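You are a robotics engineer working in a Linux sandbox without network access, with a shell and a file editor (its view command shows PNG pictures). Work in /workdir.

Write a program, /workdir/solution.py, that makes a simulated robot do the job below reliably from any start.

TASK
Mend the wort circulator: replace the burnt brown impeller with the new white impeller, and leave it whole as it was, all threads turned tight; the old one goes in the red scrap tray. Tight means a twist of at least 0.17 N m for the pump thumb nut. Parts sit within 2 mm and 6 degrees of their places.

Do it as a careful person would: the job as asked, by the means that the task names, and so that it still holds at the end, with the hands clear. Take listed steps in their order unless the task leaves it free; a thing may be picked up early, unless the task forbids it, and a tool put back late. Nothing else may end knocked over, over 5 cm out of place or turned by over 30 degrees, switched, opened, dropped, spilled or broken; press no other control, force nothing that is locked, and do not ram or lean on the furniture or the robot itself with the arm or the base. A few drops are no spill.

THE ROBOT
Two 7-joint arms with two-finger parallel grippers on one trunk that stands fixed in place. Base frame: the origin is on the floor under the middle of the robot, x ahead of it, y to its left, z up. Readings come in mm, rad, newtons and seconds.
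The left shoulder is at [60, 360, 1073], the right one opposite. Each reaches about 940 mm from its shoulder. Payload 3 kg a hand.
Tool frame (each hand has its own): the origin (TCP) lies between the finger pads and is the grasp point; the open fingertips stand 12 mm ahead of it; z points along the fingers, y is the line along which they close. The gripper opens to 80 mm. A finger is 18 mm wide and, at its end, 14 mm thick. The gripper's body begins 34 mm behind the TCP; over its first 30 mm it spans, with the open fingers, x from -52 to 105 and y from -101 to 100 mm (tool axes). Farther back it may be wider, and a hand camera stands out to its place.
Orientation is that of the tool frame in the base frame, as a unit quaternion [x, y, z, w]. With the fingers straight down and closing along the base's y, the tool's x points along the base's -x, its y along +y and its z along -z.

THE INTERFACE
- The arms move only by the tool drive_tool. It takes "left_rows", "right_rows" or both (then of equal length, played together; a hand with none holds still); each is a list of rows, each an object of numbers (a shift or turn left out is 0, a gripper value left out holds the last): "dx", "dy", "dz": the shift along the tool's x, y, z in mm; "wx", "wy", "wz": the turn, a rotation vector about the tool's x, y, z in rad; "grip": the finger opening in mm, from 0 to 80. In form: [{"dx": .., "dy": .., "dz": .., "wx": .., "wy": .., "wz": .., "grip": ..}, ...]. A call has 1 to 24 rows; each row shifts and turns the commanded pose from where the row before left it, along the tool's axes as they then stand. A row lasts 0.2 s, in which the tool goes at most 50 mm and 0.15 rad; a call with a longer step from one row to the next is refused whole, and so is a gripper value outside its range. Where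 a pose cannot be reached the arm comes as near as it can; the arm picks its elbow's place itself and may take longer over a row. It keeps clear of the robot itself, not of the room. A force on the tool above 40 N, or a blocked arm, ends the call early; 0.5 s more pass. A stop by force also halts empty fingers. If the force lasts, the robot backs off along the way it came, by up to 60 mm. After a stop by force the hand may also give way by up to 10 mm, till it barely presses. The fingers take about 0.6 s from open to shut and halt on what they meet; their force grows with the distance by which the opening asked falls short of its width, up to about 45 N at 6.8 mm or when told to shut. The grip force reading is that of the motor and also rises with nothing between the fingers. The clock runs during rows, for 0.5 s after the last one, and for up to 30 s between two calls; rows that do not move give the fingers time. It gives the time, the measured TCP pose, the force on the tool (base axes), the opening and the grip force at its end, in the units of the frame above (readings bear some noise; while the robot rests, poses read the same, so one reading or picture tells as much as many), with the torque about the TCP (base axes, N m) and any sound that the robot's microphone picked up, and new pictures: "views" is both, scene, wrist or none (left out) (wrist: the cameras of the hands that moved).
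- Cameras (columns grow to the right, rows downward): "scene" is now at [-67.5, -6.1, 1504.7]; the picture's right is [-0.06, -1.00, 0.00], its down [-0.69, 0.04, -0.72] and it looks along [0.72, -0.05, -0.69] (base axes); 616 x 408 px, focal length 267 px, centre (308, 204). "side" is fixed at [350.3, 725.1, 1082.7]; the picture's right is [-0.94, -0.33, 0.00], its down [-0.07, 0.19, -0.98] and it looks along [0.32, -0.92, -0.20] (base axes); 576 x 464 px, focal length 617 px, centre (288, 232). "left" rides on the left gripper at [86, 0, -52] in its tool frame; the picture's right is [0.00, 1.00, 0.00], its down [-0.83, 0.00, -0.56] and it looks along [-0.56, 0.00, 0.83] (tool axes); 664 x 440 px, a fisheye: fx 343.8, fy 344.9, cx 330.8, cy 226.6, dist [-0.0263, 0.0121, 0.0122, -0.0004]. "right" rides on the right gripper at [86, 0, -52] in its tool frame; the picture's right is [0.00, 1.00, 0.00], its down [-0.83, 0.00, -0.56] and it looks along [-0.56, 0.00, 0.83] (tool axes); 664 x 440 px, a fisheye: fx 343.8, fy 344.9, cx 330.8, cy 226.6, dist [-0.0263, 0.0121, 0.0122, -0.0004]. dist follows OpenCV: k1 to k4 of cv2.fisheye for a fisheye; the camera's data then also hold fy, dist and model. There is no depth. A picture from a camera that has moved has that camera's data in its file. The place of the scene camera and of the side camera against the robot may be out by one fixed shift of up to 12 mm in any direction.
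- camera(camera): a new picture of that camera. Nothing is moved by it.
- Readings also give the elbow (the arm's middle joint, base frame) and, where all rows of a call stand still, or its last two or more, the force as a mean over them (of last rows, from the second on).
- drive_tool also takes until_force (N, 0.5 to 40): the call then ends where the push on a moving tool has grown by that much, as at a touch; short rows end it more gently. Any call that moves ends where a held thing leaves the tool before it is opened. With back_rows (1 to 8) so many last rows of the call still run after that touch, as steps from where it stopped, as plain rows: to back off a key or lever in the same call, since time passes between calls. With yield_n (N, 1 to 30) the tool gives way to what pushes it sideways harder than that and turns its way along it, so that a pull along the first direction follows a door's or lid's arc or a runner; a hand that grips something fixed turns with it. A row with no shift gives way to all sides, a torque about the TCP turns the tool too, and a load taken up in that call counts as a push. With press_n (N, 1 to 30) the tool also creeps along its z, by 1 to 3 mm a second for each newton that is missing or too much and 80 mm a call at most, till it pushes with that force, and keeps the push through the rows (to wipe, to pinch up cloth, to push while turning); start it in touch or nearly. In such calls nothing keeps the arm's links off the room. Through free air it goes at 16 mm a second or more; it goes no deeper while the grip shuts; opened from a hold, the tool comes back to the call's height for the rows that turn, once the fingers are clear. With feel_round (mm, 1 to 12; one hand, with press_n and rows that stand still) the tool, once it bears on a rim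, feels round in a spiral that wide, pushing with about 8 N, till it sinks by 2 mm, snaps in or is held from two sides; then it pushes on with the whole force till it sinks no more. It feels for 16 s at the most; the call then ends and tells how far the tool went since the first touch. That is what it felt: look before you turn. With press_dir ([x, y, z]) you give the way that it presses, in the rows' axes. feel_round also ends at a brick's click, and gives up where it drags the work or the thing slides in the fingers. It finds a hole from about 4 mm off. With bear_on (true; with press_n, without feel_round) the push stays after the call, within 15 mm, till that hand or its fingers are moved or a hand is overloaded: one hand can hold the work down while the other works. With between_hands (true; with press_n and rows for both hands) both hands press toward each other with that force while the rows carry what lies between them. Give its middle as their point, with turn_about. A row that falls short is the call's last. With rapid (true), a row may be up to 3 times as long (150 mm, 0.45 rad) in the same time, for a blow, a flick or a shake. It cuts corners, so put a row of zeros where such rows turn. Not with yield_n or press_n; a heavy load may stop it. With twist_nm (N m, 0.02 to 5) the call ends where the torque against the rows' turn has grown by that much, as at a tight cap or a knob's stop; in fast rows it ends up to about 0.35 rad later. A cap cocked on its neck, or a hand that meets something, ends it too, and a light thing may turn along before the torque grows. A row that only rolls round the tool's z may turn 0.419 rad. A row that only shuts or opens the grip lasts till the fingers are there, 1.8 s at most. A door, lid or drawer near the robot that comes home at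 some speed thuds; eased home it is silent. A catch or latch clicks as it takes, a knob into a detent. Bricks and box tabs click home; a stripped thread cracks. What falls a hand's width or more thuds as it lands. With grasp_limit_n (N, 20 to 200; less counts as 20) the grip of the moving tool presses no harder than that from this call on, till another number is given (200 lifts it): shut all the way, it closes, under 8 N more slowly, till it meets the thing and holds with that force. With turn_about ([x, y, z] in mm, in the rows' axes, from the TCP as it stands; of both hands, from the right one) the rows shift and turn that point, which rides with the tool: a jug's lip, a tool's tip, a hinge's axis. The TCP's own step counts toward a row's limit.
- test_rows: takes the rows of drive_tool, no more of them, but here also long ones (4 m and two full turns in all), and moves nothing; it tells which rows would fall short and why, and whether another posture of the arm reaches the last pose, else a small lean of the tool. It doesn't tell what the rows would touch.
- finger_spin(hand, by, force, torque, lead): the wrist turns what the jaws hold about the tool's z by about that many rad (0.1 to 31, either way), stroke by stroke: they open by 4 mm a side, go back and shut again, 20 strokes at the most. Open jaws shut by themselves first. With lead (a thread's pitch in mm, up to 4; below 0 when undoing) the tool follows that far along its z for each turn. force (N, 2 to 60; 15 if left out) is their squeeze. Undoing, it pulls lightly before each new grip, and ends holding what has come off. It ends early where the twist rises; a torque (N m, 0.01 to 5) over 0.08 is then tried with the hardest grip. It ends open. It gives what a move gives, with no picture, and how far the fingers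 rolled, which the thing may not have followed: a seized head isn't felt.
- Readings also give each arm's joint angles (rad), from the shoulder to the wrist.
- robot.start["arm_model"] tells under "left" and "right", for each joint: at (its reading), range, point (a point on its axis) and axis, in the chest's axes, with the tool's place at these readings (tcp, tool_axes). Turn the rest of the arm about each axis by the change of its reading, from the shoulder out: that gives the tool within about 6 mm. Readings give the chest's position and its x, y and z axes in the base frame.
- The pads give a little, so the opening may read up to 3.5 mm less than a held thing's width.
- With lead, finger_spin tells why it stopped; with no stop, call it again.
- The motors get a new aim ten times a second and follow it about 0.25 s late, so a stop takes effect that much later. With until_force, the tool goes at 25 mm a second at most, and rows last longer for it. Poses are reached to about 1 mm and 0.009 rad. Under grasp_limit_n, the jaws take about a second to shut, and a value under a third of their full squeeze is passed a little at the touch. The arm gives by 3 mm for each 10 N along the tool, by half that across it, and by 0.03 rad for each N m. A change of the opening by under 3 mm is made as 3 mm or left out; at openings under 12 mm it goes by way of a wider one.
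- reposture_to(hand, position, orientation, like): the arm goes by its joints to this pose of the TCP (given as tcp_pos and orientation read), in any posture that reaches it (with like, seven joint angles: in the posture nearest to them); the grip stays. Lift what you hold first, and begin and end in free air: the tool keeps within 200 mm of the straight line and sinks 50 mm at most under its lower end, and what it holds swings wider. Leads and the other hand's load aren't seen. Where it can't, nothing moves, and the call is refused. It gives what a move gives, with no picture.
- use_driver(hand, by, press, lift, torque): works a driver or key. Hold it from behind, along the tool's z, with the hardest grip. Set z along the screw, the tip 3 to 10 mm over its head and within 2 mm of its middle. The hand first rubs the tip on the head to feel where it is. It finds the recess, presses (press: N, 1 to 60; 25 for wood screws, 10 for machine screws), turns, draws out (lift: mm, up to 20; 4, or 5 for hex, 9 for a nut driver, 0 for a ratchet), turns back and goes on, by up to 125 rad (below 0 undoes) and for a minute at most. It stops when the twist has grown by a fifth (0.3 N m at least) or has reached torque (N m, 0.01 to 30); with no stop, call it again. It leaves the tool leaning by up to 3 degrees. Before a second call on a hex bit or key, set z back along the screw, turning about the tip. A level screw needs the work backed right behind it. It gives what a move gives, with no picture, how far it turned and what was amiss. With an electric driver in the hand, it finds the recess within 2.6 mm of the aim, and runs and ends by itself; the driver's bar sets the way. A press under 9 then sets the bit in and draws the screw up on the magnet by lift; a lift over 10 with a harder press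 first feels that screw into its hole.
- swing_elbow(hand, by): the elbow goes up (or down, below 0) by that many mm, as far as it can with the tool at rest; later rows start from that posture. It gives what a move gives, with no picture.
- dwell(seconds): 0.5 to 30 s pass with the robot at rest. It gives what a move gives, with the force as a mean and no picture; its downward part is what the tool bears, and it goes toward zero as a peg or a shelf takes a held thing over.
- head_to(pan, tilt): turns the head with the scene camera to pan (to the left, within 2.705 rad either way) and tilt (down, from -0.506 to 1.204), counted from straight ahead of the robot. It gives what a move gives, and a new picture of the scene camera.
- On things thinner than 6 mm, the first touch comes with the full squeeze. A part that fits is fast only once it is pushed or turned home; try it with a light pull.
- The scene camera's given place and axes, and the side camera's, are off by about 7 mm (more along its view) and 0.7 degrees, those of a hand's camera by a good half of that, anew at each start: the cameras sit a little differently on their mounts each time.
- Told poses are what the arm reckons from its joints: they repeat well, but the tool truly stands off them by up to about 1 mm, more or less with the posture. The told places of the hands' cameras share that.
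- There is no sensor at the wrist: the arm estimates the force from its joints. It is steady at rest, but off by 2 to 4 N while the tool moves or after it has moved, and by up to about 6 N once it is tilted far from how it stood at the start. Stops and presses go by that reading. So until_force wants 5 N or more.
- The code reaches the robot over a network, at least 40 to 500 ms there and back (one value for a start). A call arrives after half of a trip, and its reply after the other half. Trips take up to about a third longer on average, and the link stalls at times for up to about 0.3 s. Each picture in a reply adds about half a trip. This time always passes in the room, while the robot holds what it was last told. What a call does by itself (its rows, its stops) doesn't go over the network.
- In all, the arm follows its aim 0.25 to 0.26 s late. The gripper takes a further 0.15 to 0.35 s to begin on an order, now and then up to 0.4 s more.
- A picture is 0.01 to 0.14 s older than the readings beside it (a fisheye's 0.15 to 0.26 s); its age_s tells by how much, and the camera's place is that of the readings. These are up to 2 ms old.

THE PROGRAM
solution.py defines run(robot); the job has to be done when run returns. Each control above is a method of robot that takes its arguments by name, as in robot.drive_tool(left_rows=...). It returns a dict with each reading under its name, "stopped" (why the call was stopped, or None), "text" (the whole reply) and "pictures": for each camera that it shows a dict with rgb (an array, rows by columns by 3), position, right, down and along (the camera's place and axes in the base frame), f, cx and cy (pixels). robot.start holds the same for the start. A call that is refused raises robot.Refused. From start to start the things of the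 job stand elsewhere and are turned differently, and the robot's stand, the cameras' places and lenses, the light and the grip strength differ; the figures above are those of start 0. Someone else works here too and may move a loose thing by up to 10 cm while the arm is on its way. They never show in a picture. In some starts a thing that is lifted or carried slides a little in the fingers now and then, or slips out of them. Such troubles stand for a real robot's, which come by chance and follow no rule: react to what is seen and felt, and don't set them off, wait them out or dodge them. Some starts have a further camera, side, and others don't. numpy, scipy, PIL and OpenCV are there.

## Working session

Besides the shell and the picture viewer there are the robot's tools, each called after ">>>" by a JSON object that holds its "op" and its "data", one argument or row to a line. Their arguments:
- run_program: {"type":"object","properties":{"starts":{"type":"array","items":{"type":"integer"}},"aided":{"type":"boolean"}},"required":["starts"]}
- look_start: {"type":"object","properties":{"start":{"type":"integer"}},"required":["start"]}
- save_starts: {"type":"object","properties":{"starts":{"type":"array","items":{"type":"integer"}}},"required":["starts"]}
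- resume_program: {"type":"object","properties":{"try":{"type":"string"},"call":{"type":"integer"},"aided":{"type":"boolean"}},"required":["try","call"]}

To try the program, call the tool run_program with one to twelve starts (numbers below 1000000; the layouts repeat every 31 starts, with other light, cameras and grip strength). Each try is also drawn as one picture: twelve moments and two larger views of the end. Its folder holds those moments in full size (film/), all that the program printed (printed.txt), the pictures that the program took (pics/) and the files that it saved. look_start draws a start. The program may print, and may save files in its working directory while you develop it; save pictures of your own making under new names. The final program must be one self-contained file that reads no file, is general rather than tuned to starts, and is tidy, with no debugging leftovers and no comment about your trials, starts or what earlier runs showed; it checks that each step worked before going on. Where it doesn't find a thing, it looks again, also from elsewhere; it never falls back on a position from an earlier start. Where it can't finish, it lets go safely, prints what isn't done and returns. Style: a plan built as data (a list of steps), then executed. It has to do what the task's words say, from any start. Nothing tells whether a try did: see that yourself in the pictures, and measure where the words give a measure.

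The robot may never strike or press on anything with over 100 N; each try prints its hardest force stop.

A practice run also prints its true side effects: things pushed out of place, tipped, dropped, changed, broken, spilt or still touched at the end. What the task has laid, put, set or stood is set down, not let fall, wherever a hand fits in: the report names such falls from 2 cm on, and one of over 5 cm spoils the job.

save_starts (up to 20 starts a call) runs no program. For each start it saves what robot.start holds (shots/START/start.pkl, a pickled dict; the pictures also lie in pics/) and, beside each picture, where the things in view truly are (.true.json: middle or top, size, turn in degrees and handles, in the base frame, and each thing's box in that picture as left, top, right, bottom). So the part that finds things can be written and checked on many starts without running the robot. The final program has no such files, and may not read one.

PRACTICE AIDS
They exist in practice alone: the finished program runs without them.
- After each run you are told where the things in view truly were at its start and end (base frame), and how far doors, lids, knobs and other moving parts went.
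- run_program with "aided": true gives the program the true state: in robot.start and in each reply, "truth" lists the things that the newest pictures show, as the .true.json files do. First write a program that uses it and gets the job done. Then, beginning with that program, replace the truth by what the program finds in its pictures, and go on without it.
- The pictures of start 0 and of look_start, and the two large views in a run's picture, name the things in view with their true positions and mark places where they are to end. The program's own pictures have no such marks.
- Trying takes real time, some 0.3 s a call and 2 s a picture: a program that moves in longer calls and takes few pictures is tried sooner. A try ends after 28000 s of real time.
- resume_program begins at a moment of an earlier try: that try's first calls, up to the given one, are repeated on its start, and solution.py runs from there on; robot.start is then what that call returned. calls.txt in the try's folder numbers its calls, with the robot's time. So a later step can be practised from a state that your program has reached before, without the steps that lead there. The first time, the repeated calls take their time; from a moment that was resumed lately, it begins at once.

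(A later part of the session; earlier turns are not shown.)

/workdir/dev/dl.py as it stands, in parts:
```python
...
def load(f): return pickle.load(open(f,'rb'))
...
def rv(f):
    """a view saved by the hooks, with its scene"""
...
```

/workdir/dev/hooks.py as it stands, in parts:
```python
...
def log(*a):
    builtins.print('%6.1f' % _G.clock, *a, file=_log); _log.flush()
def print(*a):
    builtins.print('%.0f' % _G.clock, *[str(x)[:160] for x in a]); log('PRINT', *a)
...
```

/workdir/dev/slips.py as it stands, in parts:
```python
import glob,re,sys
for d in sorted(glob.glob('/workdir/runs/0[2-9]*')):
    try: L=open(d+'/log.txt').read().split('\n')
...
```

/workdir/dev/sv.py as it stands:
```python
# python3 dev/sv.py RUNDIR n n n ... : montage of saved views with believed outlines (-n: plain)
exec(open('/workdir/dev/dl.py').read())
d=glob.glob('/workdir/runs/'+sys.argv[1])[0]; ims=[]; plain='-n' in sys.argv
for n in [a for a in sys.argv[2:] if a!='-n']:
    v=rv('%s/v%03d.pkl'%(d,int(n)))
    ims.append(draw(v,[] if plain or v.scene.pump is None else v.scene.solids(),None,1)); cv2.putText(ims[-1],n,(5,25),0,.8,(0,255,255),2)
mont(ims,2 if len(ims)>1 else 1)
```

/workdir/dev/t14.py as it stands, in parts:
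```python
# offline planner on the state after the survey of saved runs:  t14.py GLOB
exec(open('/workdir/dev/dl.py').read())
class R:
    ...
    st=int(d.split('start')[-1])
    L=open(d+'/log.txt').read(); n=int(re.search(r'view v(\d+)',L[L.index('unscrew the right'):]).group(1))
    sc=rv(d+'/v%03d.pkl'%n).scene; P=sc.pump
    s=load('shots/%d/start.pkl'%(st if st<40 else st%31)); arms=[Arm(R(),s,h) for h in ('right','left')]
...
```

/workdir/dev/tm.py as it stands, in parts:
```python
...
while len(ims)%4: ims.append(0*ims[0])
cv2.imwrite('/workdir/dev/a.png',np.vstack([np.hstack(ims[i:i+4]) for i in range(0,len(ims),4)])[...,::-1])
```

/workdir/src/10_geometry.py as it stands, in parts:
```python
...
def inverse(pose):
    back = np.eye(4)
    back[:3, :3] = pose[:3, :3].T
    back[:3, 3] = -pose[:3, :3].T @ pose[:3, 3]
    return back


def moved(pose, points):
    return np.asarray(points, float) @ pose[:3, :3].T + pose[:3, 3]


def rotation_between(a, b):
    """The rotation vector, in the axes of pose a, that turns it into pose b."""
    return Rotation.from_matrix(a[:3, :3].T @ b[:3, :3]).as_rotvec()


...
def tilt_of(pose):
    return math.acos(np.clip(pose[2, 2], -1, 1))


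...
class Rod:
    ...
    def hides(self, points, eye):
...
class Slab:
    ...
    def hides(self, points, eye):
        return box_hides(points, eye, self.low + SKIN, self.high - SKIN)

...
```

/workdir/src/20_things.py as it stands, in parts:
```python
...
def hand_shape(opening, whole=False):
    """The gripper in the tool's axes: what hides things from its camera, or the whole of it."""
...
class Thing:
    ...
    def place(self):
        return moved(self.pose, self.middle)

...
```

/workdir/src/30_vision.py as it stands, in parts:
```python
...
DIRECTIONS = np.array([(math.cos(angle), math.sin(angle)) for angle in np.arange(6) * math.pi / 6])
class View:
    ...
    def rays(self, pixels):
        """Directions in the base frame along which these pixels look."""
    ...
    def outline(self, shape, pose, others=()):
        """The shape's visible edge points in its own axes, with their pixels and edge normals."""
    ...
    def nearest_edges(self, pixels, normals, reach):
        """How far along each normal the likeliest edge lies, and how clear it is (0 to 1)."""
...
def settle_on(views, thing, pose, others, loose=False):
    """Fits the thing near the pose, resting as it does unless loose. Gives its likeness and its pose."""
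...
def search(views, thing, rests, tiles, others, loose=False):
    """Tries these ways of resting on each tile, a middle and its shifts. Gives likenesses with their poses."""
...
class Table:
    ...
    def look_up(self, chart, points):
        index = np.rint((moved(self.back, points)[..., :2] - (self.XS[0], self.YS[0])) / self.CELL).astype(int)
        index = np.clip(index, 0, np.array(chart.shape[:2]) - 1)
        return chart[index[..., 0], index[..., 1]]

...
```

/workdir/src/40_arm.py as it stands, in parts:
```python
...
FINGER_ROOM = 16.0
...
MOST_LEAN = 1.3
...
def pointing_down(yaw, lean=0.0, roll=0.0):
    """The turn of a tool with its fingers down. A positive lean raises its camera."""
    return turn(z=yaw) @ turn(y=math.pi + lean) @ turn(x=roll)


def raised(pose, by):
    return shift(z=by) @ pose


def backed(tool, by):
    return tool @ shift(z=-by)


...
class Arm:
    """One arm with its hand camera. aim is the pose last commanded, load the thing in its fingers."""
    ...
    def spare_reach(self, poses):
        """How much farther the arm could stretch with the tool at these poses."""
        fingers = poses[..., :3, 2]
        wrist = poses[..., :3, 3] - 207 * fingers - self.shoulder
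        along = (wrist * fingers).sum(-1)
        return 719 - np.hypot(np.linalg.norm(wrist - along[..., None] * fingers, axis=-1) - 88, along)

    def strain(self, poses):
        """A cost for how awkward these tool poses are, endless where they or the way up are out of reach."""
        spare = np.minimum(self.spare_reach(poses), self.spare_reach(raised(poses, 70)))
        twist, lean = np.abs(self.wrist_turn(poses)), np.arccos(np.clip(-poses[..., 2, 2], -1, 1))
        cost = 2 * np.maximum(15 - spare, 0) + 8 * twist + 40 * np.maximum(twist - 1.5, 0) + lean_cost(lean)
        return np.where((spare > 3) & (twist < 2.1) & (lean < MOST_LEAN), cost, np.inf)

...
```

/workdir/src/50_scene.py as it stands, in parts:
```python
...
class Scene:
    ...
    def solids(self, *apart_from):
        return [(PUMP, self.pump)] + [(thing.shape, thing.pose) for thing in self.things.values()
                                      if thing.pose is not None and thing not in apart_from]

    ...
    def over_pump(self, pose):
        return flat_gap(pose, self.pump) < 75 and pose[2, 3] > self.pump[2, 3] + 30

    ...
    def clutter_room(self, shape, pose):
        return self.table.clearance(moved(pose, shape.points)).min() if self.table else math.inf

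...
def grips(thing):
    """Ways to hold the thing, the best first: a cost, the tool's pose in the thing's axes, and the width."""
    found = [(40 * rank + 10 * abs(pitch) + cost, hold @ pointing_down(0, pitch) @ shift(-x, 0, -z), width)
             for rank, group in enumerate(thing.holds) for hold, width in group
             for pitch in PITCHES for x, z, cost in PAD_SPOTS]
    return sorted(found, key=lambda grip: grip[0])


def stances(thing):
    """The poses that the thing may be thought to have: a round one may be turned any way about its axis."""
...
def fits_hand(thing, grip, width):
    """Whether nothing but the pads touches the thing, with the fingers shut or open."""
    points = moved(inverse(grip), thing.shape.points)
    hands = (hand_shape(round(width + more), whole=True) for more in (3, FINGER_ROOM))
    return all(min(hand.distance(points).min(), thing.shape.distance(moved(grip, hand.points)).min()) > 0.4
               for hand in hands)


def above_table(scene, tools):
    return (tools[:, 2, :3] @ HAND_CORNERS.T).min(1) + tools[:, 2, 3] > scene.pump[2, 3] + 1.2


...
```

```bash
cd /workdir && cat > dev/t17.py <<'EOF'
# zoom on a thing in a saved view: t17.py RUN thing n n ...
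exec(open('/workdir/dev/dl.py').read())
ims=[]
name=sys.argv[1]
for a in sys.argv[2:]:
    run,n=a.split(':'); v=rv(glob.glob('/workdir/runs/'+run)[0]+'/v%03d.pkl'%int(n)); sc=v.scene; T=sc.things[name]; o=sc.solids(T)
    s,pose=settle_on([v],T,T.pose,o)
    pts,px,nr=v.outline(T.shape,pose,o); off,cl=v.nearest_edges(px,nr,1.0); q=cl*np.exp(-.5*off**2)
    c=px.mean(0).astype(int); R=70; K=4
    im=np.clip(v.rgb,0,255).astype(np.uint8)
    im=cv2.copyMakeBorder(im,R,R,R,R,0)[c[1]:c[1]+2*R,c[0]:c[0]+2*R]
    im=cv2.resize(im,None,fx=K,fy=K,interpolation=cv2.INTER_CUBIC); plain=im.copy()
    for p,w in zip(px,q): cv2.circle(im,tuple(((p-c+R+.5)*K).astype(int)),2,(int(255*(1-w)),int(255*w),0),-1)
    cv2.putText(im,'%s %.2f g%.2f'%(a,s,v.grain),(5,25),0,.7,(0,255,255),2)
    ims.append(np.vstack([plain,im]))
cv2.imwrite('/workdir/dev/a.png',np.hstack(ims)[...,::-1])
EOF
grep -n "confirm old" runs/028_start43/log.txt runs/028_start41/log.txt -B1 | cut -c1-170; python3 dev/t17.py 'old impeller' 028_start49:19 028_start49:20 028_start43:19
```

```text
runs/028_start43/log.txt-133- 446.2  view v019 right [-11.2  -5.2 140.2] y30 l-12 r0.1
runs/028_start43/log.txt:134: 446.2   confirm old impeller True [50 50] [ 0.4  0.1 35.9] yaw30.0 tilt0.0 | err [ 0.3 -0.1 -1. ] true yaw -90.0 tilt 0 0.1s
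--
runs/028_start43/log.txt-152- 477.5  view v022 right [-125.4  238.3  108.9] y45 l-11 r0.2
runs/028_start43/log.txt:153: 477.5   confirm old impeller True [59 58 30 29] [-117.5  246.2    3.8] yaw45.0 tilt0.0 | err [ 0.5  0.7 -1.1] true yaw -75.0 tilt 0 1.1s
--
runs/028_start43/log.txt-352-1034.2  view v040 right [-29.9  -0.3 174.3] y0 l0 r0.1
runs/028_start43/log.txt:353:1034.2   confirm old impeller True [49 53 58 56] [-118.5  261.8   56. ] yaw179.8 tilt180.0 | err [-0.6 16.2 -4.9] true yaw -75.0 tilt 0 0.8s
--
runs/028_start41/log.txt-134- 465.3  view v019 right [-22.5  -5.4 136.4] y15 l-24 r0.1
runs/028_start41/log.txt:135: 465.3   confirm old impeller True [62 59] [ 0.5  0.3 36. ] yaw15.0 tilt0.0 | err [ 1.   0.3 -0.3] true yaw -90.0 tilt 0 0.1s
--
runs/028_start41/log.txt-153- 497.0  view v022 right [ 22.1 193.  105.9] y30 l-24 r0.5
runs/028_start41/log.txt:154: 497.0   confirm old impeller True [62 61 33 22] [ 42.5 204.9   3.9] yaw30.0 tilt0.0 | err [ 1.6  0.9 -0.3] true yaw -77.0 tilt 0 1.1s
--
runs/028_start41/log.txt-351-1060.8  view v040 right [-29.2  -0.9 174.7] y0 l0 r0.1
runs/028_start41/log.txt:352:1060.8   confirm old impeller True [64 63 60 36] [ 41.7 205.2   3.9] yaw30.0 tilt0.0 | err [ 0.8  1.3 -0.3] true yaw -77.0 tilt 0 1.0s
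```

View /workdir/dev/a.png

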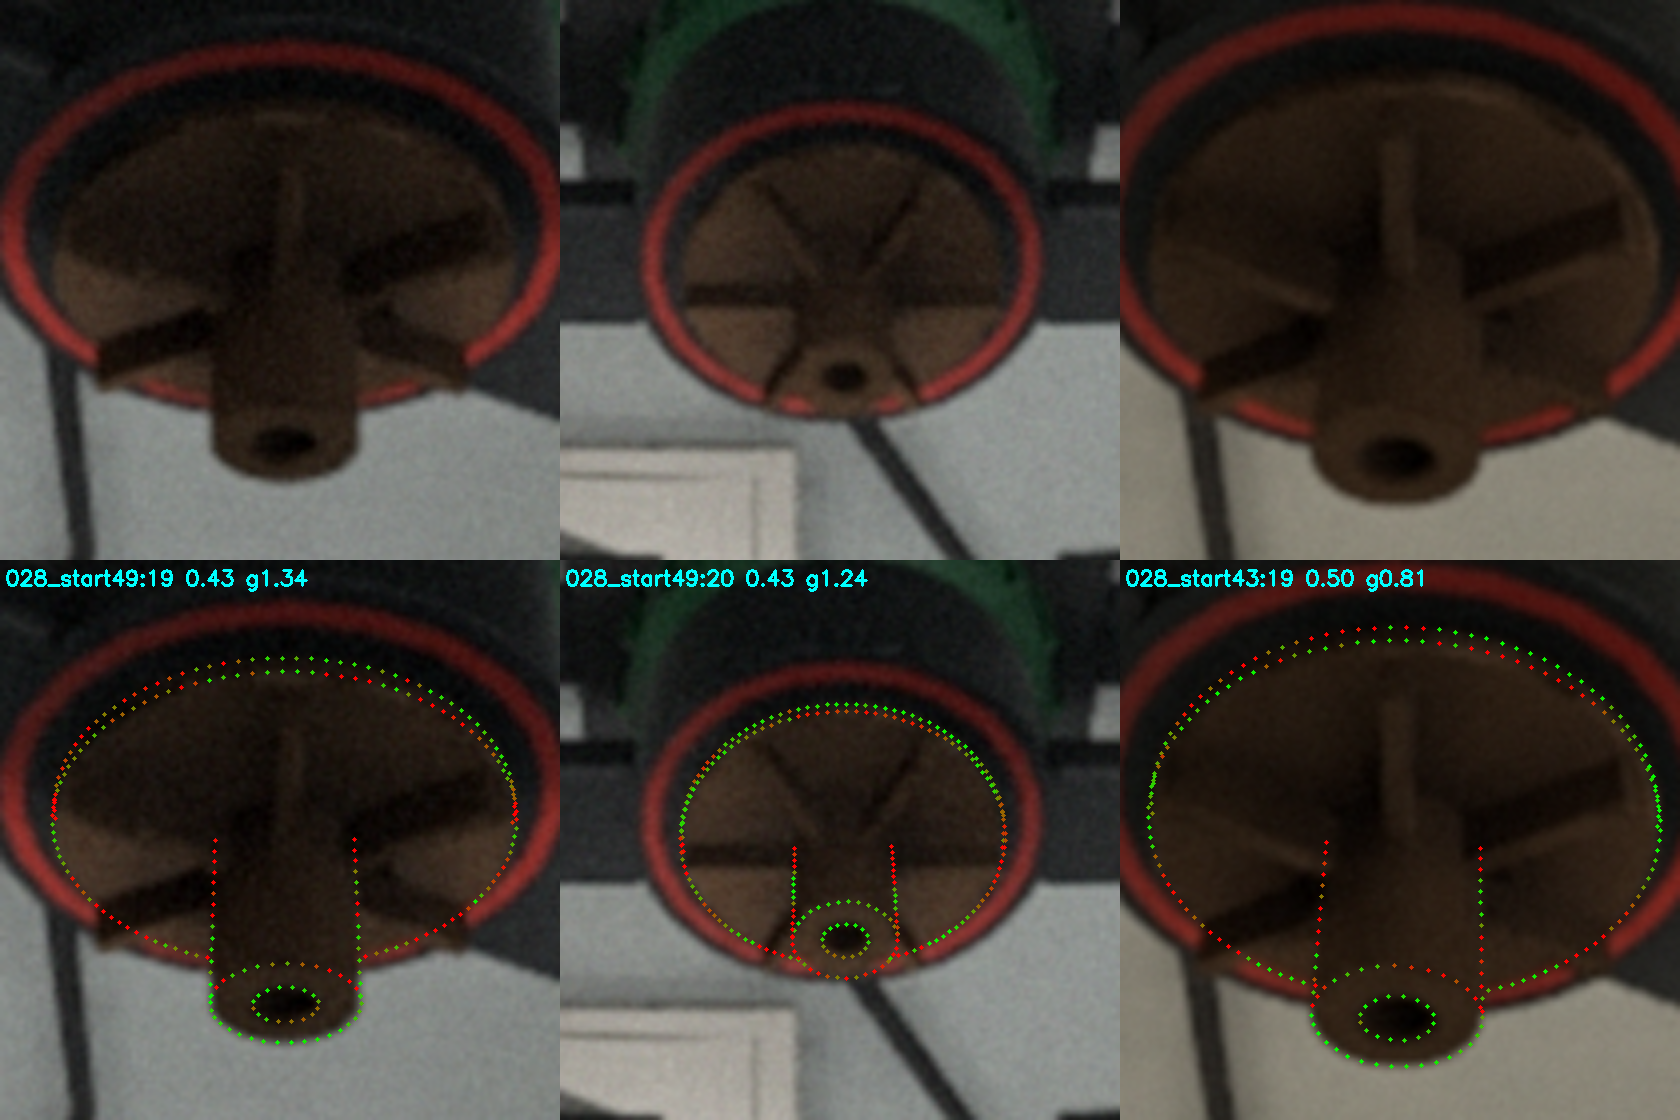

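```bash
cd /workdir && cat > dev/t18.py <<'EOF'
import glob,re,collections,numpy as np
D=collections.defaultdict(list)
for d in glob.glob('runs/02[678]*'):
    for l in open(d+'/log.txt'):
        m=re.search(r'(confirm|seek) ([a-z ]+?) (True|False) \[([^\]]*)\] \[([^\]]*)\].*err \[([^\]]*)\]',l)
        if not m: continue
        sc=[int(x) for x in m.group(4).split()]; err=max(abs(float(x)) for x in m.group(6).split()); z=float(m.group(5).split()[2])
        if not sc: continue
        name=m.group(2).replace('left ','').replace('right ','')
        if err<3.5: D[name,m.group(1),'pump' if z>30 else 'table'].append(max(sc))
for k in sorted(D): print(k,len(D[k]),sorted(D[k])[:12],'med',np.median(D[k]))
EOF
python3 dev/t18.py; sed -n '/put the right nut on its stud/,/=== *put the left/p' runs/028_start45/log.txt | grep -v test_rows | cut -c1-190; grep -c test_rows runs/028*/log.txt
```

```text
('head', 'confirm', 'pump') 60 [60, 62, 63, 63, 65, 66, 66, 66, 67, 67, 67, 68] med 71.0
('head', 'confirm', 'table') 52 [59, 59, 59, 59, 60, 61, 62, 62, 62, 62, 63, 63] med 66.0
('head', 'seek', 'pump') 1 [61] med 61.0
('head', 'seek', 'table') 1 [70] med 70.0
('new impeller', 'confirm', 'pump') 23 [51, 65, 66, 66, 67, 67, 68, 68, 68, 68, 69, 69] med 69.0
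('new impeller', 'confirm', 'table') 25 [51, 54, 58, 60, 61, 63, 63, 64, 64, 64, 65, 65] med 66.0
('new impeller', 'seek', 'table') 38 [48, 51, 57, 58, 60, 60, 60, 61, 62, 63, 63, 63] med 68.0
('nut', 'confirm', 'pump') 45 [60, 61, 62, 63, 65, 66, 66, 66, 66, 66, 67, 68] med 70.0
('nut', 'confirm', 'table') 182 [0, 0, 0, 0, 0, 0, 0, 0, 0, 0, 0, 45] med 77.0
('nut', 'seek', 'table') 18 [34, 48, 49, 49, 51, 51, 52, 58, 58, 58, 60, 64] med 58.0
('old impeller', 'confirm', 'pump') 29 [44, 45, 47, 50, 51, 53, 54, 55, 57, 58, 58, 59] med 60.0
('old impeller', 'confirm', 'table') 60 [28, 41, 47, 49, 52, 52, 54, 54, 54, 54, 55, 55] med 62.5
('old impeller', 'seek', 'pump') 3 [0, 0, 0] med 0.0
('old impeller', 'seek', 'table') 3 [48, 49, 62] med 49.0
('tray', 'confirm', 'table') 25 [43, 45, 46, 52, 55, 57, 58, 61, 62, 63, 63, 64] med 64.0
('tray', 'seek', 'table') 36 [59, 59, 60, 61, 63, 64, 65, 65, 65, 66, 66, 67] med 69.5
 587.4 ===  put the right nut on its stud
 587.4  plan right nut OnPump  ('right', '[ -39.7 -148.1   15. ] y15 l0 r0.0', 'grip', array([-0.,  0., 15.])) 0.6s
 589.9    #193 r 1  [ -0.3   0.6 158.9] y0 l0 r0.1 F [ 1.7 -0.2  0. ] Tz 0.21 o 39.0 0.1 
 592.0    #194 r 6  [ -40.7 -148.1   64.8] y15 l-0 r-0.3 F [1.9 0.6 1.5] Tz 0.11 o 39.0 0.1 
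 592.9  view v031 right [ -40.7 -148.    64.9] y15 l-0 r-0.2
 592.9   confirm right nut True [79 80 80 42] [ -39.6 -148.3   -0. ] yaw15.0 tilt0.1 | err [-0.2  0.4 -0.4] true yaw -11.0 tilt 0 0.6s
 594.7    #197 r 1  [ -40.7 -148.    64.9] y15 l-0 r-0.2 F [1.9 0.4 1.4] Tz 0.13 o 39.0 0.0 
 595.8    #198 r 2  [ -39.3 -148.4   64.6] y15 l0 r0.2 F [2.2 0.2 1.5] Tz 0.09 o 39.0 0.1 
 598.6    #199 r 11 {'until_force': 7.0} [ -39.8 -147.9   15.2] y15 l0 r0.2 F [1.9 1.  2.5] Tz 0.13 o 39.0 0.0 
 600.1    #200 r 2  [ -39.8 -147.8   15.1] y15 l0 r0.2 F [2.  1.3 2.7] Tz 0.12 o 23.2 39.2 
 601.2    #201 r 2 {'until_force': 30} [ -39.9 -147.9   22.7] y15 l0 r0.2 F [ 1.8  1.4 -1.2] Tz 0.2 o 23.2 38.7 
 604.6    #202 r 24  [ -29.2 -123.6  109.2] y35 l0 r-0.1 F [ 1.4 -0.6  0. ] Tz 0.15 o 0.0 30.1 STOP stopped in row 13 (right hand): the held thing left the tool; the commanded pose is now th
 604.6 PRINT put the right nut on its stud: the right nut slipped out of the fingers
 605.9    #203 r 1  [ -29.2 -123.3  109.1] y35 l0 r-0.3 F [ 1.2 -0.5  0. ] Tz 0.15 o 31.9 0.1 
 606.8  view v032 right [ -29.2 -123.3  109.1] y35 l0 r-0.3
 606.8   confirm right nut False [ 0  0 27 26] [ -29.2 -123.5   94.1] yaw34.4 tilt0.4 | err [12.1 26.3 89.7] true yaw -23.0 tilt 90 0.7s
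 609.8    #206 r 6  [ -78.8 -123.6  184.7] y-0 l-0 r-0.1 F [2.8 0.1 1.2] Tz 0.29 o 31.9 0.2 
 610.7  view v033 right [ -78.5 -123.5  185. ] y-0 l-0 r-0.1
 610.7   confirm right nut False [ 0  0 34 30] [ -29.2 -123.5   94.1] yaw34.4 tilt0.4 | err [12.1 26.3 89.7] true yaw -23.0 tilt 90 0.6s
 612.8    #209 r 2  [-118.8  -73.8  219.4] y-0 l-0 r-0.0 F [1.8 0.  0.7] Tz 0.17 o 31.9 0.1 
 613.6  view v034 right [-118.6  -73.7  220.2] y-0 l-0 r-0.1
 613.6   seek right nut True [49 39 35 34] [ -38.2 -142.3   11.8] yaw68.5 tilt92.1 | err [ 0.3 -0.1 -0.8] true yaw -23.0 tilt 90 3.6s
 613.6  plan right nut OnPump  ('right', '[ -43.1 -154.8   19.4] y69 l-20 r0.0', 'grip', array([ 8.1,  0. , 13.1])) 0.6s
 622.3    #228 r 1  [-118.6  -73.7  220.2] y-0 l-0 r-0.1 F [1.3 0.2 0.7] Tz 0.21 o 39.0 0.0 
 625.6    #229 r 13  [ -49.2 -170.8   66.6] y69 l-20 r0.0 F [ 3.4 -1.1  0.4] Tz 0.17 o 39.0 0.0 
 626.5  view v035 right [ -49.2 -170.7   66.8] y69 l-20 r0.0
 626.5   confirm right nut True [81 81 82 81] [ -38.6 -141.7   12.7] yaw-112.3 tilt90.8 | err [-0.2  0.7  0.2] true yaw -23.0 tilt 90 0.6s
 628.4    #232 r 1  [ -49.5 -168.4   67.8] y67 l-19 r-0.1 F [ 2.6 -0.3 -0.8] Tz 0.07 o 39.0 0.1 
 631.0    #233 r 10 {'until_force': 7.0} [ -43.9 -153.5   20.5] y67 l-19 r-0.1 F [ 2.4 -0.7  2.9] Tz 0.22 o 39.0 0.0 
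 632.7    #234 r 2  [ -43.2 -153.7   20.8] y67 l-19 r-0.1 F [2.  0.2 2. ] Tz 0.08 o 22.4 39.2 
 633.8    #235 r 2 {'until_force': 30} [ -43.4 -153.3   28.5] y67 l-19 r-0.1 F [ 2.  -0.1 -1.1] Tz 0.0 o 22.4 39.4 
 640.1    #238 r 24  [ -29.8 -125.6  112.5] y19 l9 r0.1 F [ 0.1 -0.7  0.6] Tz 0.2 o 22.4 38.9 
 645.5    #239 r 24  [ -8.7 -80.1 113.1] y-58 l54 r-0.1 F [-0.9 -1.8 -1. ] Tz -0.32 o 22.4 39.3 
 648.4    #240 r 11  [  0.6 -60.8 111.2] y-90 l72 r0.3 F [ 0.5 -1.3  0.1] Tz -0.04 o 22.4 39.6 
 649.3  view v036 right [  0.7 -60.8 111.4] y-90 l72 r0.3
 649.3   load right nut moved [0.9 0.1 4.7] [ 0.1 12.  -0.1] agree 0.86 | err [-0.1  0.5 -1.6] true yaw -135.0 tilt 5
 649.3   pump as seen [-0.1 -0.8 -0.2] yaw0.0 tilt0.0
 649.3  carry right nut OnPump [ -0.1 -52.9  71.8] yaw-90.0 tilt0.0
 651.2    #243 r 3  [  0.5 -63.3 114.3] y-90 l60 r0.3 F [ 2.6 -0.6 -0.7] Tz 0.07 o 22.2 39.4 
 652.9    #244 r 14 {'until_force': 7.0} [  0.9 -63.  108. ] y-90 l60 r0.2 F [ 2.5 -0.1  1. ] Tz 0.14 o 22.2 39.4 STOP stopped in row 5 (right hand): the force on the tool changed by as much
 658.8    #245 r 2 {'press_n': 10, 'feel_round': 4} [ -0.7 -61.4  96. ] y-90 l61 r0.0 F [ 1.3 -1.5  1.1] Tz -0.01 o 22.2 39.1 STOP stopped in row 2 (right hand): it sank and bears again, or 
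 658.8 PRINT put the right nut on its stud: the right nut does not go down into its place
 660.4    #246 r 5 {'until_force': 30} [ -0.4 -61.3 115.1] y-90 l61 r-0.0 F [ 0.6 -1.9 -3.1] Tz -0.02 o 22.2 39.3 
 662.0    #250 r 1  [ -0.3 -61.1 115.1] y-90 l60 r0.3 F [-0.1 -1.7 -1.9] Tz -0.09 o 22.2 39.1 
 662.9  view v037 right [  0.  -61.6 115.1] y-90 l60 r0.2
 662.9   load right nut moved [-1.1 -0.   1.3] [ 0.   0.8 -0. ] agree 0.75 | err [ 0.1  0.7 -2.8] true yaw -135.0 tilt 9
 662.9   pump as seen [-0.2 -0.6  0. ] yaw0.1 tilt0.0
 662.9  carry right nut OnPump [ -0.1 -52.6  72. ] yaw-89.9 tilt0.0
 664.4    #253 r 1  [ -0.3 -62.3 117.1] y-90 l59 r0.3 F [-0.2 -1.4 -1.7] Tz -0.17 o 22.2 38.8 
 666.2    #254 r 14 {'until_force': 7.0} [  0.5 -62.8 108.3] y-90 l59 r0.3 F [-0.2 -1.7  1.3] Tz -0.1 o 22.2 38.8 STOP stopped in row 6 (right hand): the force on the tool changed by as much
 672.2    #255 r 2 {'press_n': 10, 'feel_round': 4} [ -0.5 -61.   97.5] y-90 l60 r-0.2 F [ 1.3 -1.4  2. ] Tz -0.03 o 22.2 39.1 STOP stopped in row 2 (right hand): it sank and bears again, or
 672.2 PRINT put the right nut on its stud: the right nut does not go down into its place
 673.9    #256 r 5 {'until_force': 30} [ -0.1 -60.6 116.9] y-90 l60 r-0.3 F [ 0.  -1.8 -1.2] Tz -0.06 o 22.2 39.1 
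 675.3    #260 r 1  [ -0.6 -62.5 116.8] y-90 l59 r0.4 F [ 0.7 -1.  -0.7] Tz -0.16 o 22.2 39.3 
 676.2  view v038 right [ -0.5 -62.7 116.7] y-90 l59 r0.4
 676.2   load right nut moved [-0.  0. -0.] [-0.  -0.1 -0. ] agree 0.74 | err [-0.3  0.4 -2.4] true yaw -135.0 tilt 10
 676.2   pump as seen [-0.1 -0.5 -0.1] yaw0.1 tilt0.0
 676.2  carry right nut OnPump [ -0.1 -52.5  71.9] yaw-89.9 tilt0.0
 677.7    #263 r 1  [ -0.5 -62.7 116.8] y-90 l59 r0.4 F [ 0.7 -0.9 -0.6] Tz -0.17 o 22.2 39.0 
 679.6    #264 r 14 {'until_force': 7.0} [ -0.3 -62.3 108.3] y-90 l59 r0.3 F [ 1.3 -2.2  1.9] Tz 0.06 o 22.2 38.8 STOP stopped in row 6 (right hand): the force on the tool changed by as much
 682.4    #265 r 2 {'press_n': 10, 'feel_round': 4} [ -0.4 -61.3  96.8] y-90 l60 r0.4 F [ 0.7 -1.4  2.7] Tz 0.09 o 22.2 39.1 STOP stopped in row 2 (right hand): it sank and bears again, or i
 683.6    #266 r 1  [ -0.4 -61.2  96.9] y-90 l60 r0.5 F [ 0.8 -3.   2.9] Tz 0.04 o 39.1 0.0 
 684.7    #267 r 2  [  -0.  -104.7  122.8] y-90 l60 r0.5 F [ 1.5 -2.   0. ] Tz -0.03 o 39.1 0.1 
 685.6  view v039 right [   0.1 -104.7  122.8] y-90 l60 r0.5
 685.6   confirm right nut True [76 76] [ -0.4 -52.3  77.9] yaw-90.0 tilt0.0 | err [-0.4 -0.5 -0.4] true yaw -138.0 tilt 0 0.1s
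 685.6 ===  put the left nut on its stud
runs/028_start40/log.txt:0
runs/028_start41/log.txt:0
runs/028_start42/log.txt:0
runs/028_start43/log.txt:0
runs/028_start44/log.txt:0
runs/028_start45/log.txt:0
runs/028_start46/log.txt:0
runs/028_start47/log.txt:0
runs/028_start48/log.txt:0
runs/028_start49/log.txt:0
runs/028_start50/log.txt:0
runs/028_start51/log.txt:0
```

```bash
cd /workdir && cat dev/slips.py | head -40; python3 dev/slips.py 2>&1 | cut -c1-220 | tail -50
```

```text
import glob,re,sys
for d in sorted(glob.glob('/workdir/runs/0[2-9]*')):
    try: L=open(d+'/log.txt').read().split('\n')
    except: continue
    for i,l in enumerate(L):
        if 'slipped out' in l and 'Stopped' not in l:
            j=max(k for k in range(i) if "'until_force': 30" in L[k] or "'until_force': 8" in L[k])
            m=lambda s:re.search(r'\[([^\]]*)\] y',s).group(1).split()
            k=max(k for k in range(i) if ' #' in L[k])
            nxt=[x for x in L[i:i+25] if re.search('(confirm|seek) .* True',x)]
            n=re.search(r'\] \[([^\]]*)\] yaw\S+ (tilt\S+)',nxt[0]).groups() if nxt else None
            print(d[-11:],l.split('PRINT')[1].split(':')[0][:30].ljust(30),'from',*m(L[j]),'at',*m(L[k]),'->',n and (n[0].split(),n[1]))
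/020_start3  set the right nut aside       from -0.6 -51.8 114.6 at -59.9 -120.2 81.1 -> (['-4.8', '-138.2', '-0.1'], 'tilt0.0')
023_start10  put the old impeller in the t from 0.6 -0.3 134.9 at 0.6 -0.3 134.9 -> (['1.7', '0.4', '36.'], 'tilt1.7')
023_start10  fit the new impeller          from -90.4 -214.6 64.5 at -73.6 -175.8 160.8 -> (['78.9', '-261.', '47.6'], 'tilt138.7')
023_start13  put the head back             from -19.7 -360.3 50.1 at -9.7 -186.2 145.2 -> (['-41.7', '-212.5', '-0.1'], 'tilt0.1')
023_start13  put the left nut on its stud  from -81. 120.3 23.6 at -77.2 117.2 107.5 -> (['-79.4', '120.3', '-0.'], 'tilt0.0')
/023_start2  set the head aside            from 0. 1.3 140.9 at 0. 1.3 140.9 -> (['-0.1', '1.', '66.5'], 'tilt0.3')
/023_start2  put the right nut on its stud from 21. -220.3 22.8 at 14.2 -171. 92.7 -> (['17.4', '-196.3', '-0.'], 'tilt0.0')
/023_start9  set the right nut aside       from 0.1 -51.8 113.8 at -40. -160.1 65.4 -> (['-40.4', '-159.8', '-0.'], 'tilt0.0')
026_start10  set the head aside            from -0.3 -0.3 141.3 at -0.3 -0.3 141.3 -> (['0.', '1.1', '66.4'], 'tilt0.2')
026_start10  set the head aside            from -0.1 0.4 140.6 at -0.1 0.4 140.6 -> (['0.2', '1.', '66.3'], 'tilt0.1')
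026_start10  put the left nut on its stud  from -70.9 156.4 23.1 at -70.8 156. 66.2 -> (['-87.9', '127.2', '16.'], 'tilt180.0')
026_start16  put the left nut on its stud  from 8.6 140.3 23.3 at 8.5 140.4 62.5 -> (['-0.9', '137.3', '12.2'], 'tilt90.2')
026_start17  set the head aside            from -0.9 -0.1 142.1 at -2.1 -57.3 145.1 -> None
026_start21  put the left nut on its stud  from -71.3 140.4 22.8 at -70.9 140.5 94.3 -> (['-46.5', '97.2', '16.'], 'tilt180.0')
026_start22  put the head back             from -90. -269.7 50.8 at -89.9 -269.8 89. -> (['-89.6', '-269.8', '0.2'], 'tilt0.1')
027_start27  set the right nut aside       from -3.6 58.3 89.4 at -4.9 57.6 120.6 -> (['48.8', '-58.', '11.4'], 'tilt89.9')
027_start27  set the right nut aside       from -4.2 59.3 88.7 at -4.3 58.1 121.3 -> None
/027_start3  set the right nut aside       from 0.3 -53. 114.2 at -39.5 -132.3 81.1 -> (['-39.4', '-132.2', '-0.'], 'tilt0.0')
028_start40  put the old impeller in the t from -1.3 -0.6 111.4 at -1.3 -0.6 111.4 -> (['1.', '1.2', '35.6'], 'tilt1.1')
028_start45  put the head back             from 23. -180.4 50.5 at 22.9 -180.9 98.4 -> (['28.8', '-179.', '-0.'], 'tilt0.1')
028_start45  put the right nut on its stud from -39.9 -147.9 22.7 at -29.2 -123.6 109.2 -> (['-38.2', '-142.3', '11.8'], 'tilt92.1')
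028_start51  set the left nut aside        from -0. 52.3 113.8 at 24.5 139.9 32. -> (['25.', '140.2', '0.1'], 'tilt0.0')
028_start51  set the head aside            from 0.3 -0.3 141.3 at 0.3 -0.3 141.3 -> (['0.', '0.6', '66.5'], 'tilt0.1')
```

```bash
cd /workdir && python3 dev/sv.py 028_start45 32 33 34 35 -n
```

```text
(no output)
```

View /workdir/dev/a.png

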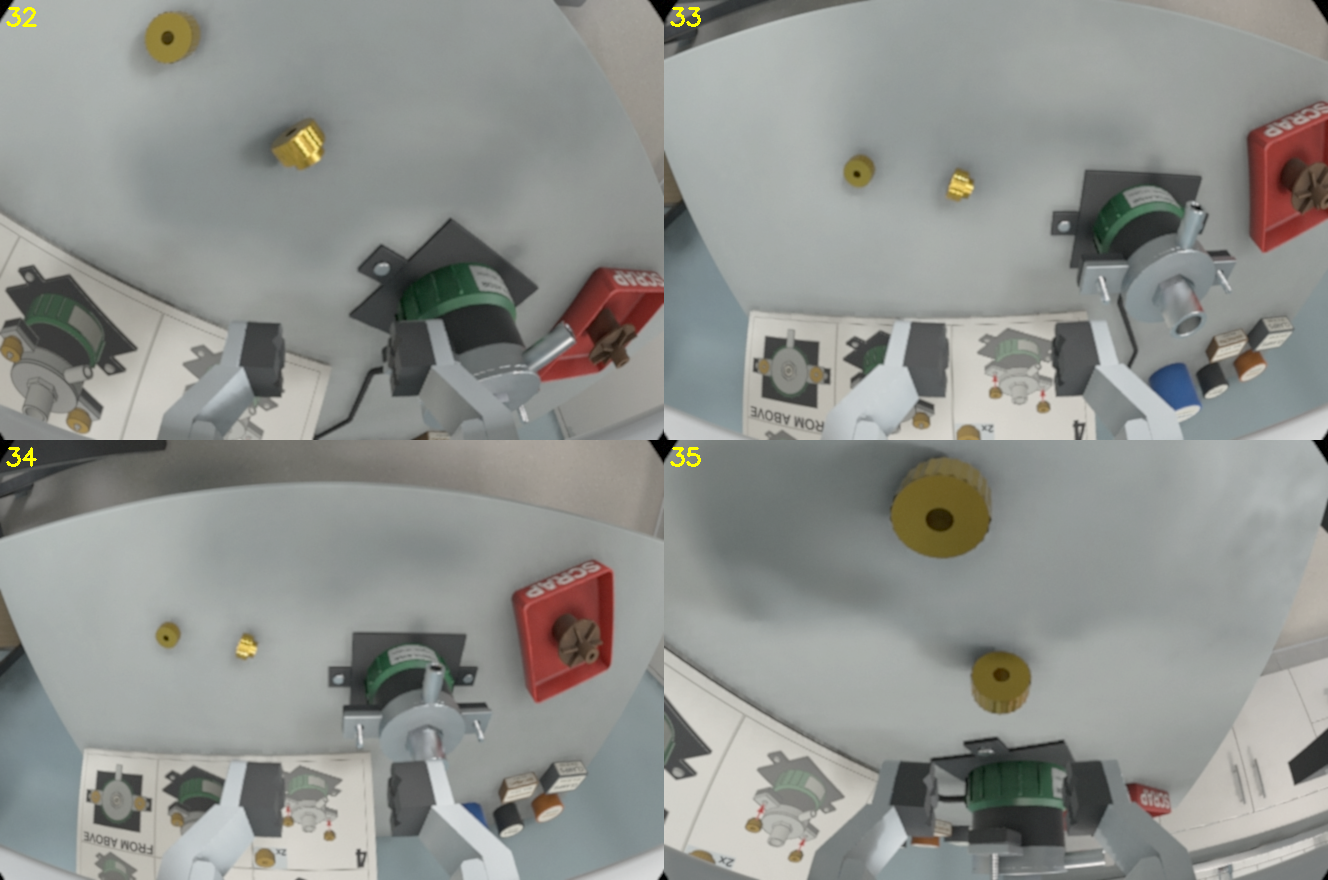

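```bash
cd /workdir && cat dev/ed.py && cat > dev/t19.py <<'EOF'
# why can no hand get at it? t19.py RUN thing
exec(open('/workdir/dev/dl.py').read())
import collections
class R:
    def test_rows(s,**k): return {'text':'every row is in reach'}
def ft(P,T):
    T=inverse(P)@T; y = math.atan2(-T[0, 1], T[1, 1]); r = np.degrees(rotation_between(pointing_down(y), T))
    return '%s y%.0f l%.0f r%.0f' % (T[:3, 3].round().astype(int), math.degrees(y), r[1], r[0])
for a in sys.argv[1:]:
    d=glob.glob('/workdir/runs/'+a)[0]; st=int(d.split('start')[-1]); L=open(d+'/log.txt').read()
    name=re.search(r'no hand can get at the ([a-z ]+)',L).group(1).strip()
    sc=rv(sorted(glob.glob(d+'/v*.pkl'))[-1]).scene; P=sc.pump; T=sc.things[name]
    s=load('shots/%d/start.pkl'%(st if st<40 else st%31)); arms=[Arm(R(),s,h) for h in ('right','left')]
    pts=moved(T.pose,T.shape.points)
    print('--',a,name,moved(inverse(P),T.place()).round(),'tilt %.0f az %.0f'%(math.degrees(tilt_of(T.pose)),math.degrees(math.atan2(*(inverse(P)@T.pose)[1::-1,2]))),'room %.0f'%sc.room(T.shape,T.pose,sc.solids(T)),'clutter %.0f'%sc.table.look_up(sc.table.to_clutter,pts).min())
    rows=[]
    for c,g,w in grips(T):
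        if not fits_hand(T,g,w): continue
        for stn in stances(T):
            tool=stn@g
            if not above_table(sc,tool[None])[0] or -tool[2,2]<math.cos(MOST_LEAN): continue
            hand=hand_shape(round(w+FINGER_ROOM),whole=True); so=sc.solids(T)
            room=min(sc.room(hand,at,so) for at in [tool]+[backed(tool,b) for b in (12,25,50)])
            up=min(sc.room(hand,raised(tool,b),so) for b in (15,35))
            rows.append((room,up,sc.clutter_room(hand,tool),min(arm.strain(tool) for arm in arms),min(arm.spare_reach(tool) for arm in arms[:1]),w,ft(P,tool)))
    rows.sort(key=lambda r:-min(r[0],r[1]+3,(r[2]+14)/4,50 if r[3]<1e9 else -5))
    print(len(rows))
    for r in rows[:3]: print('  room %.1f up %.1f clutter %.0f strain %.0f spare %.0f w %.0f %s'%r)
    rows.sort(key=lambda r:-min(r[0],r[1]+3))
    for r in rows[:2]: print('  ROOM %.1f up %.1f clutter %.0f strain %.0f spare %.0f w %.0f %s'%r)
EOF
time python3 dev/t19.py 027_start25 027_start26 027_start3 027_start30
```

```text
def sub(f,a,b):
    f='/workdir/'+f; s=open(f).read(); assert s.count(a)==1,(f,s.count(a),a); open(f,'w').write(s.replace(a,b))
def between(f,a,b,new):
    f='/workdir/'+f; s=open(f).read(); i=s.index(a); j=s.index(b,i); open(f,'w').write(s[:i]+new+s[j:])
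G,T,V,A,S,J=['src/'+n for n in ('10_geometry.py','20_things.py','30_vision.py','40_arm.py','50_scene.py','60_job.py')]
-- 027_start25 right nut [ 67. -62.   5.] tilt 180 az -25 room 7 clutter -4
864
  room -4.1 up -5.2 clutter -29 strain 31 spare 4 w 23 [ 72 -62  15] y0 l-6 r0
  room -4.8 up -4.9 clutter -31 strain inf spare -10 w 23 [ 67 -62  14] y0 l-0 r0
  room -4.9 up -3.0 clutter -30 strain inf spare -9 w 23 [ 67 -62  17] y0 l-0 r0
  ROOM 22.3 up 28.8 clutter -104 strain inf spare -148 w 23 [ 70 -64  18] y-30 l54 r-0
  ROOM 21.1 up 29.1 clutter -98 strain inf spare -132 w 23 [ 70 -63  18] y-30 l48 r-0
-- 027_start26 right nut [ 55. -67.  10.] tilt 0 az 23 room 2 clutter 43
1982
  room -1.1 up 5.5 clutter -25 strain 43 spare 11 w 23 [ 57 -69  18] y-45 l24 r0
  room -1.1 up 1.7 clutter -26 strain 46 spare 34 w 23 [ 52 -64  20] y135 l-12 r-0
  room -2.9 up 6.0 clutter -27 strain 41 spare 38 w 23 [ 60 -71  15] y135 l-6 r-0
  ROOM 17.2 up 20.4 clutter -76 strain inf spare -48 w 23 [ 58 -69  20] y-45 l54 r0
  ROOM 16.9 up 24.1 clutter -67 strain inf spare -38 w 23 [ 60 -71  16] y-45 l48 r0
-- 027_start3 left nut [ 25. 106.  12.] tilt 90 az 162 room -5 clutter 65
566
  room -4.7 up -4.2 clutter 5 strain 14 spare -46 w 16 [ 26 100  20] y-108 l-0 r0
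  room -4.7 up -4.2 clutter 5 strain 14 spare -46 w 16 [ 26 100  20] y-108 l0 r0
  room -4.8 up -5.3 clutter 13 strain 21 spare -40 w 16 [ 29 110  17] y-108 l6 r0
  ROOM -4.7 up -4.2 clutter 5 strain 14 spare -46 w 16 [ 26 100  20] y-108 l-0 r0
  ROOM -4.7 up -4.2 clutter 5 strain 14 spare -46 w 16 [ 26 100  20] y-108 l0 r0
-- 027_start30 old impeller [21. 72. 24.] tilt 72 az -51 room 1 clutter 65
915
  room -2.2 up -0.8 clutter 57 strain 58 spare 7 w 32 [ 6 92 25] y129 l18 r-0
  room -2.2 up -0.8 clutter 91 strain 22 spare 7 w 32 [ 6 92 25] y-51 l-18 r0
  room -2.6 up -5.5 clutter 67 strain 64 spare 7 w 32 [ 8 88 26] y129 l24 r-0
  ROOM -2.2 up -0.8 clutter 57 strain 58 spare 7 w 32 [ 6 92 25] y129 l18 r-0
  ROOM -2.2 up -0.8 clutter 91 strain 22 spare 7 w 32 [ 6 92 25] y-51 l-18 r0
real	1m16.662s
user	1m15.815s
sys	0m0.134s
```

```bash
cd /workdir && cat > dev/t20.py <<'EOF'
# true scores with inner edges weighted less
exec(open('/workdir/dev/dl.py').read())
import collections
cv2.setNumThreads(1)
def agree2(self, shape, pose, others, w):
    points, pixels, normals = self.outline(shape, pose, others)
    if len(pixels) < 12: return 0
    offset, clear = self.nearest_edges(pixels, normals, 1.0)
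    _, cell, crowd = np.unique(pixels // 3 @ (1, 1000), return_inverse=True, return_counts=True)
    back=inverse(pose); eye=self.camera[:3,3]
    inner=np.all([shape.hides(moved(back,eye+1000*self.rays(pixels+s*2.5*normals)),moved(back,eye)) for s in (-1,1)],axis=0)
    weights = (DIRECTIONS @ normals.T) ** 2 / crowd[cell]*np.where(inner,w,1)
    return float(min(weights @ (clear * np.exp(-0.5 * offset ** 2)) / weights.sum(1)))
D=collections.defaultdict(list)
for d in sorted(glob.glob('runs/02[68]*')):
    n=None
    for l in open(d+'/log.txt'):
        m=re.search(r'view v(\d+)',l)
        if m: n=int(m.group(1))
        m=re.search(r'confirm ([a-z ]+?) (True|False) \[ *(\d+).*\] \[([^\]]*)\].*err \[([^\]]*)\]',l)
        if not m or int(m.group(3))<25 or ('nut' in l and np.random.rand()<.6): continue
        if max(abs(float(x)) for x in m.group(5).split())>3: continue
        v=rv(d+'/v%03d.pkl'%n); sc=v.scene; T=sc.things[m.group(1)]; o=sc.solids(T)
        s,p=settle_on([v],T,T.pose,o)
        D[T.name.replace('left ','').replace('right ',''),sc.over_pump(p)].append([agree2(v,T.shape,p,o,w) for w in (1,.4,.15)])
for k in sorted(D):
    a=np.array(D[k]); print(k,len(a),'min',a.min(0),'p10',np.percentile(a,10,axis=0),'med',np.median(a,0))
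EOF
time python3 dev/t20.py
```

```text
('head', False) 47 min [0.59 0.52 0.47] p10 [0.61 0.58 0.55] med [0.66 0.65 0.62]
('head', np.True_) 49 min [0.64 0.65 0.65] p10 [0.67 0.67 0.68] med [0.72 0.72 0.72]
('new impeller', False) 22 min [0.55 0.52 0.5 ] p10 [0.6  0.62 0.62] med [0.67 0.67 0.67]
('new impeller', np.True_) 22 min [0.66 0.69 0.69] p10 [0.68 0.7  0.71] med [0.7  0.72 0.73]
('nut', False) 43 min [0.74 0.72 0.7 ] p10 [0.76 0.76 0.75] med [0.82 0.81 0.81]
('nut', np.True_) 20 min [0.62 0.62 0.62] p10 [0.69 0.67 0.66] med [0.75 0.76 0.75]
('old impeller', False) 39 min [0.52 0.56 0.57] p10 [0.55 0.58 0.6 ] med [0.65 0.68 0.7 ]
('old impeller', np.True_) 25 min [0.44 0.44 0.43] p10 [0.51 0.52 0.51] med [0.59 0.59 0.59]
('tray', False) 23 min [0.44 0.44 0.44] p10 [0.48 0.48 0.48] med [0.65 0.65 0.65]
real	0m35.737s
user	0m34.522s
sys	0m0.954s
```

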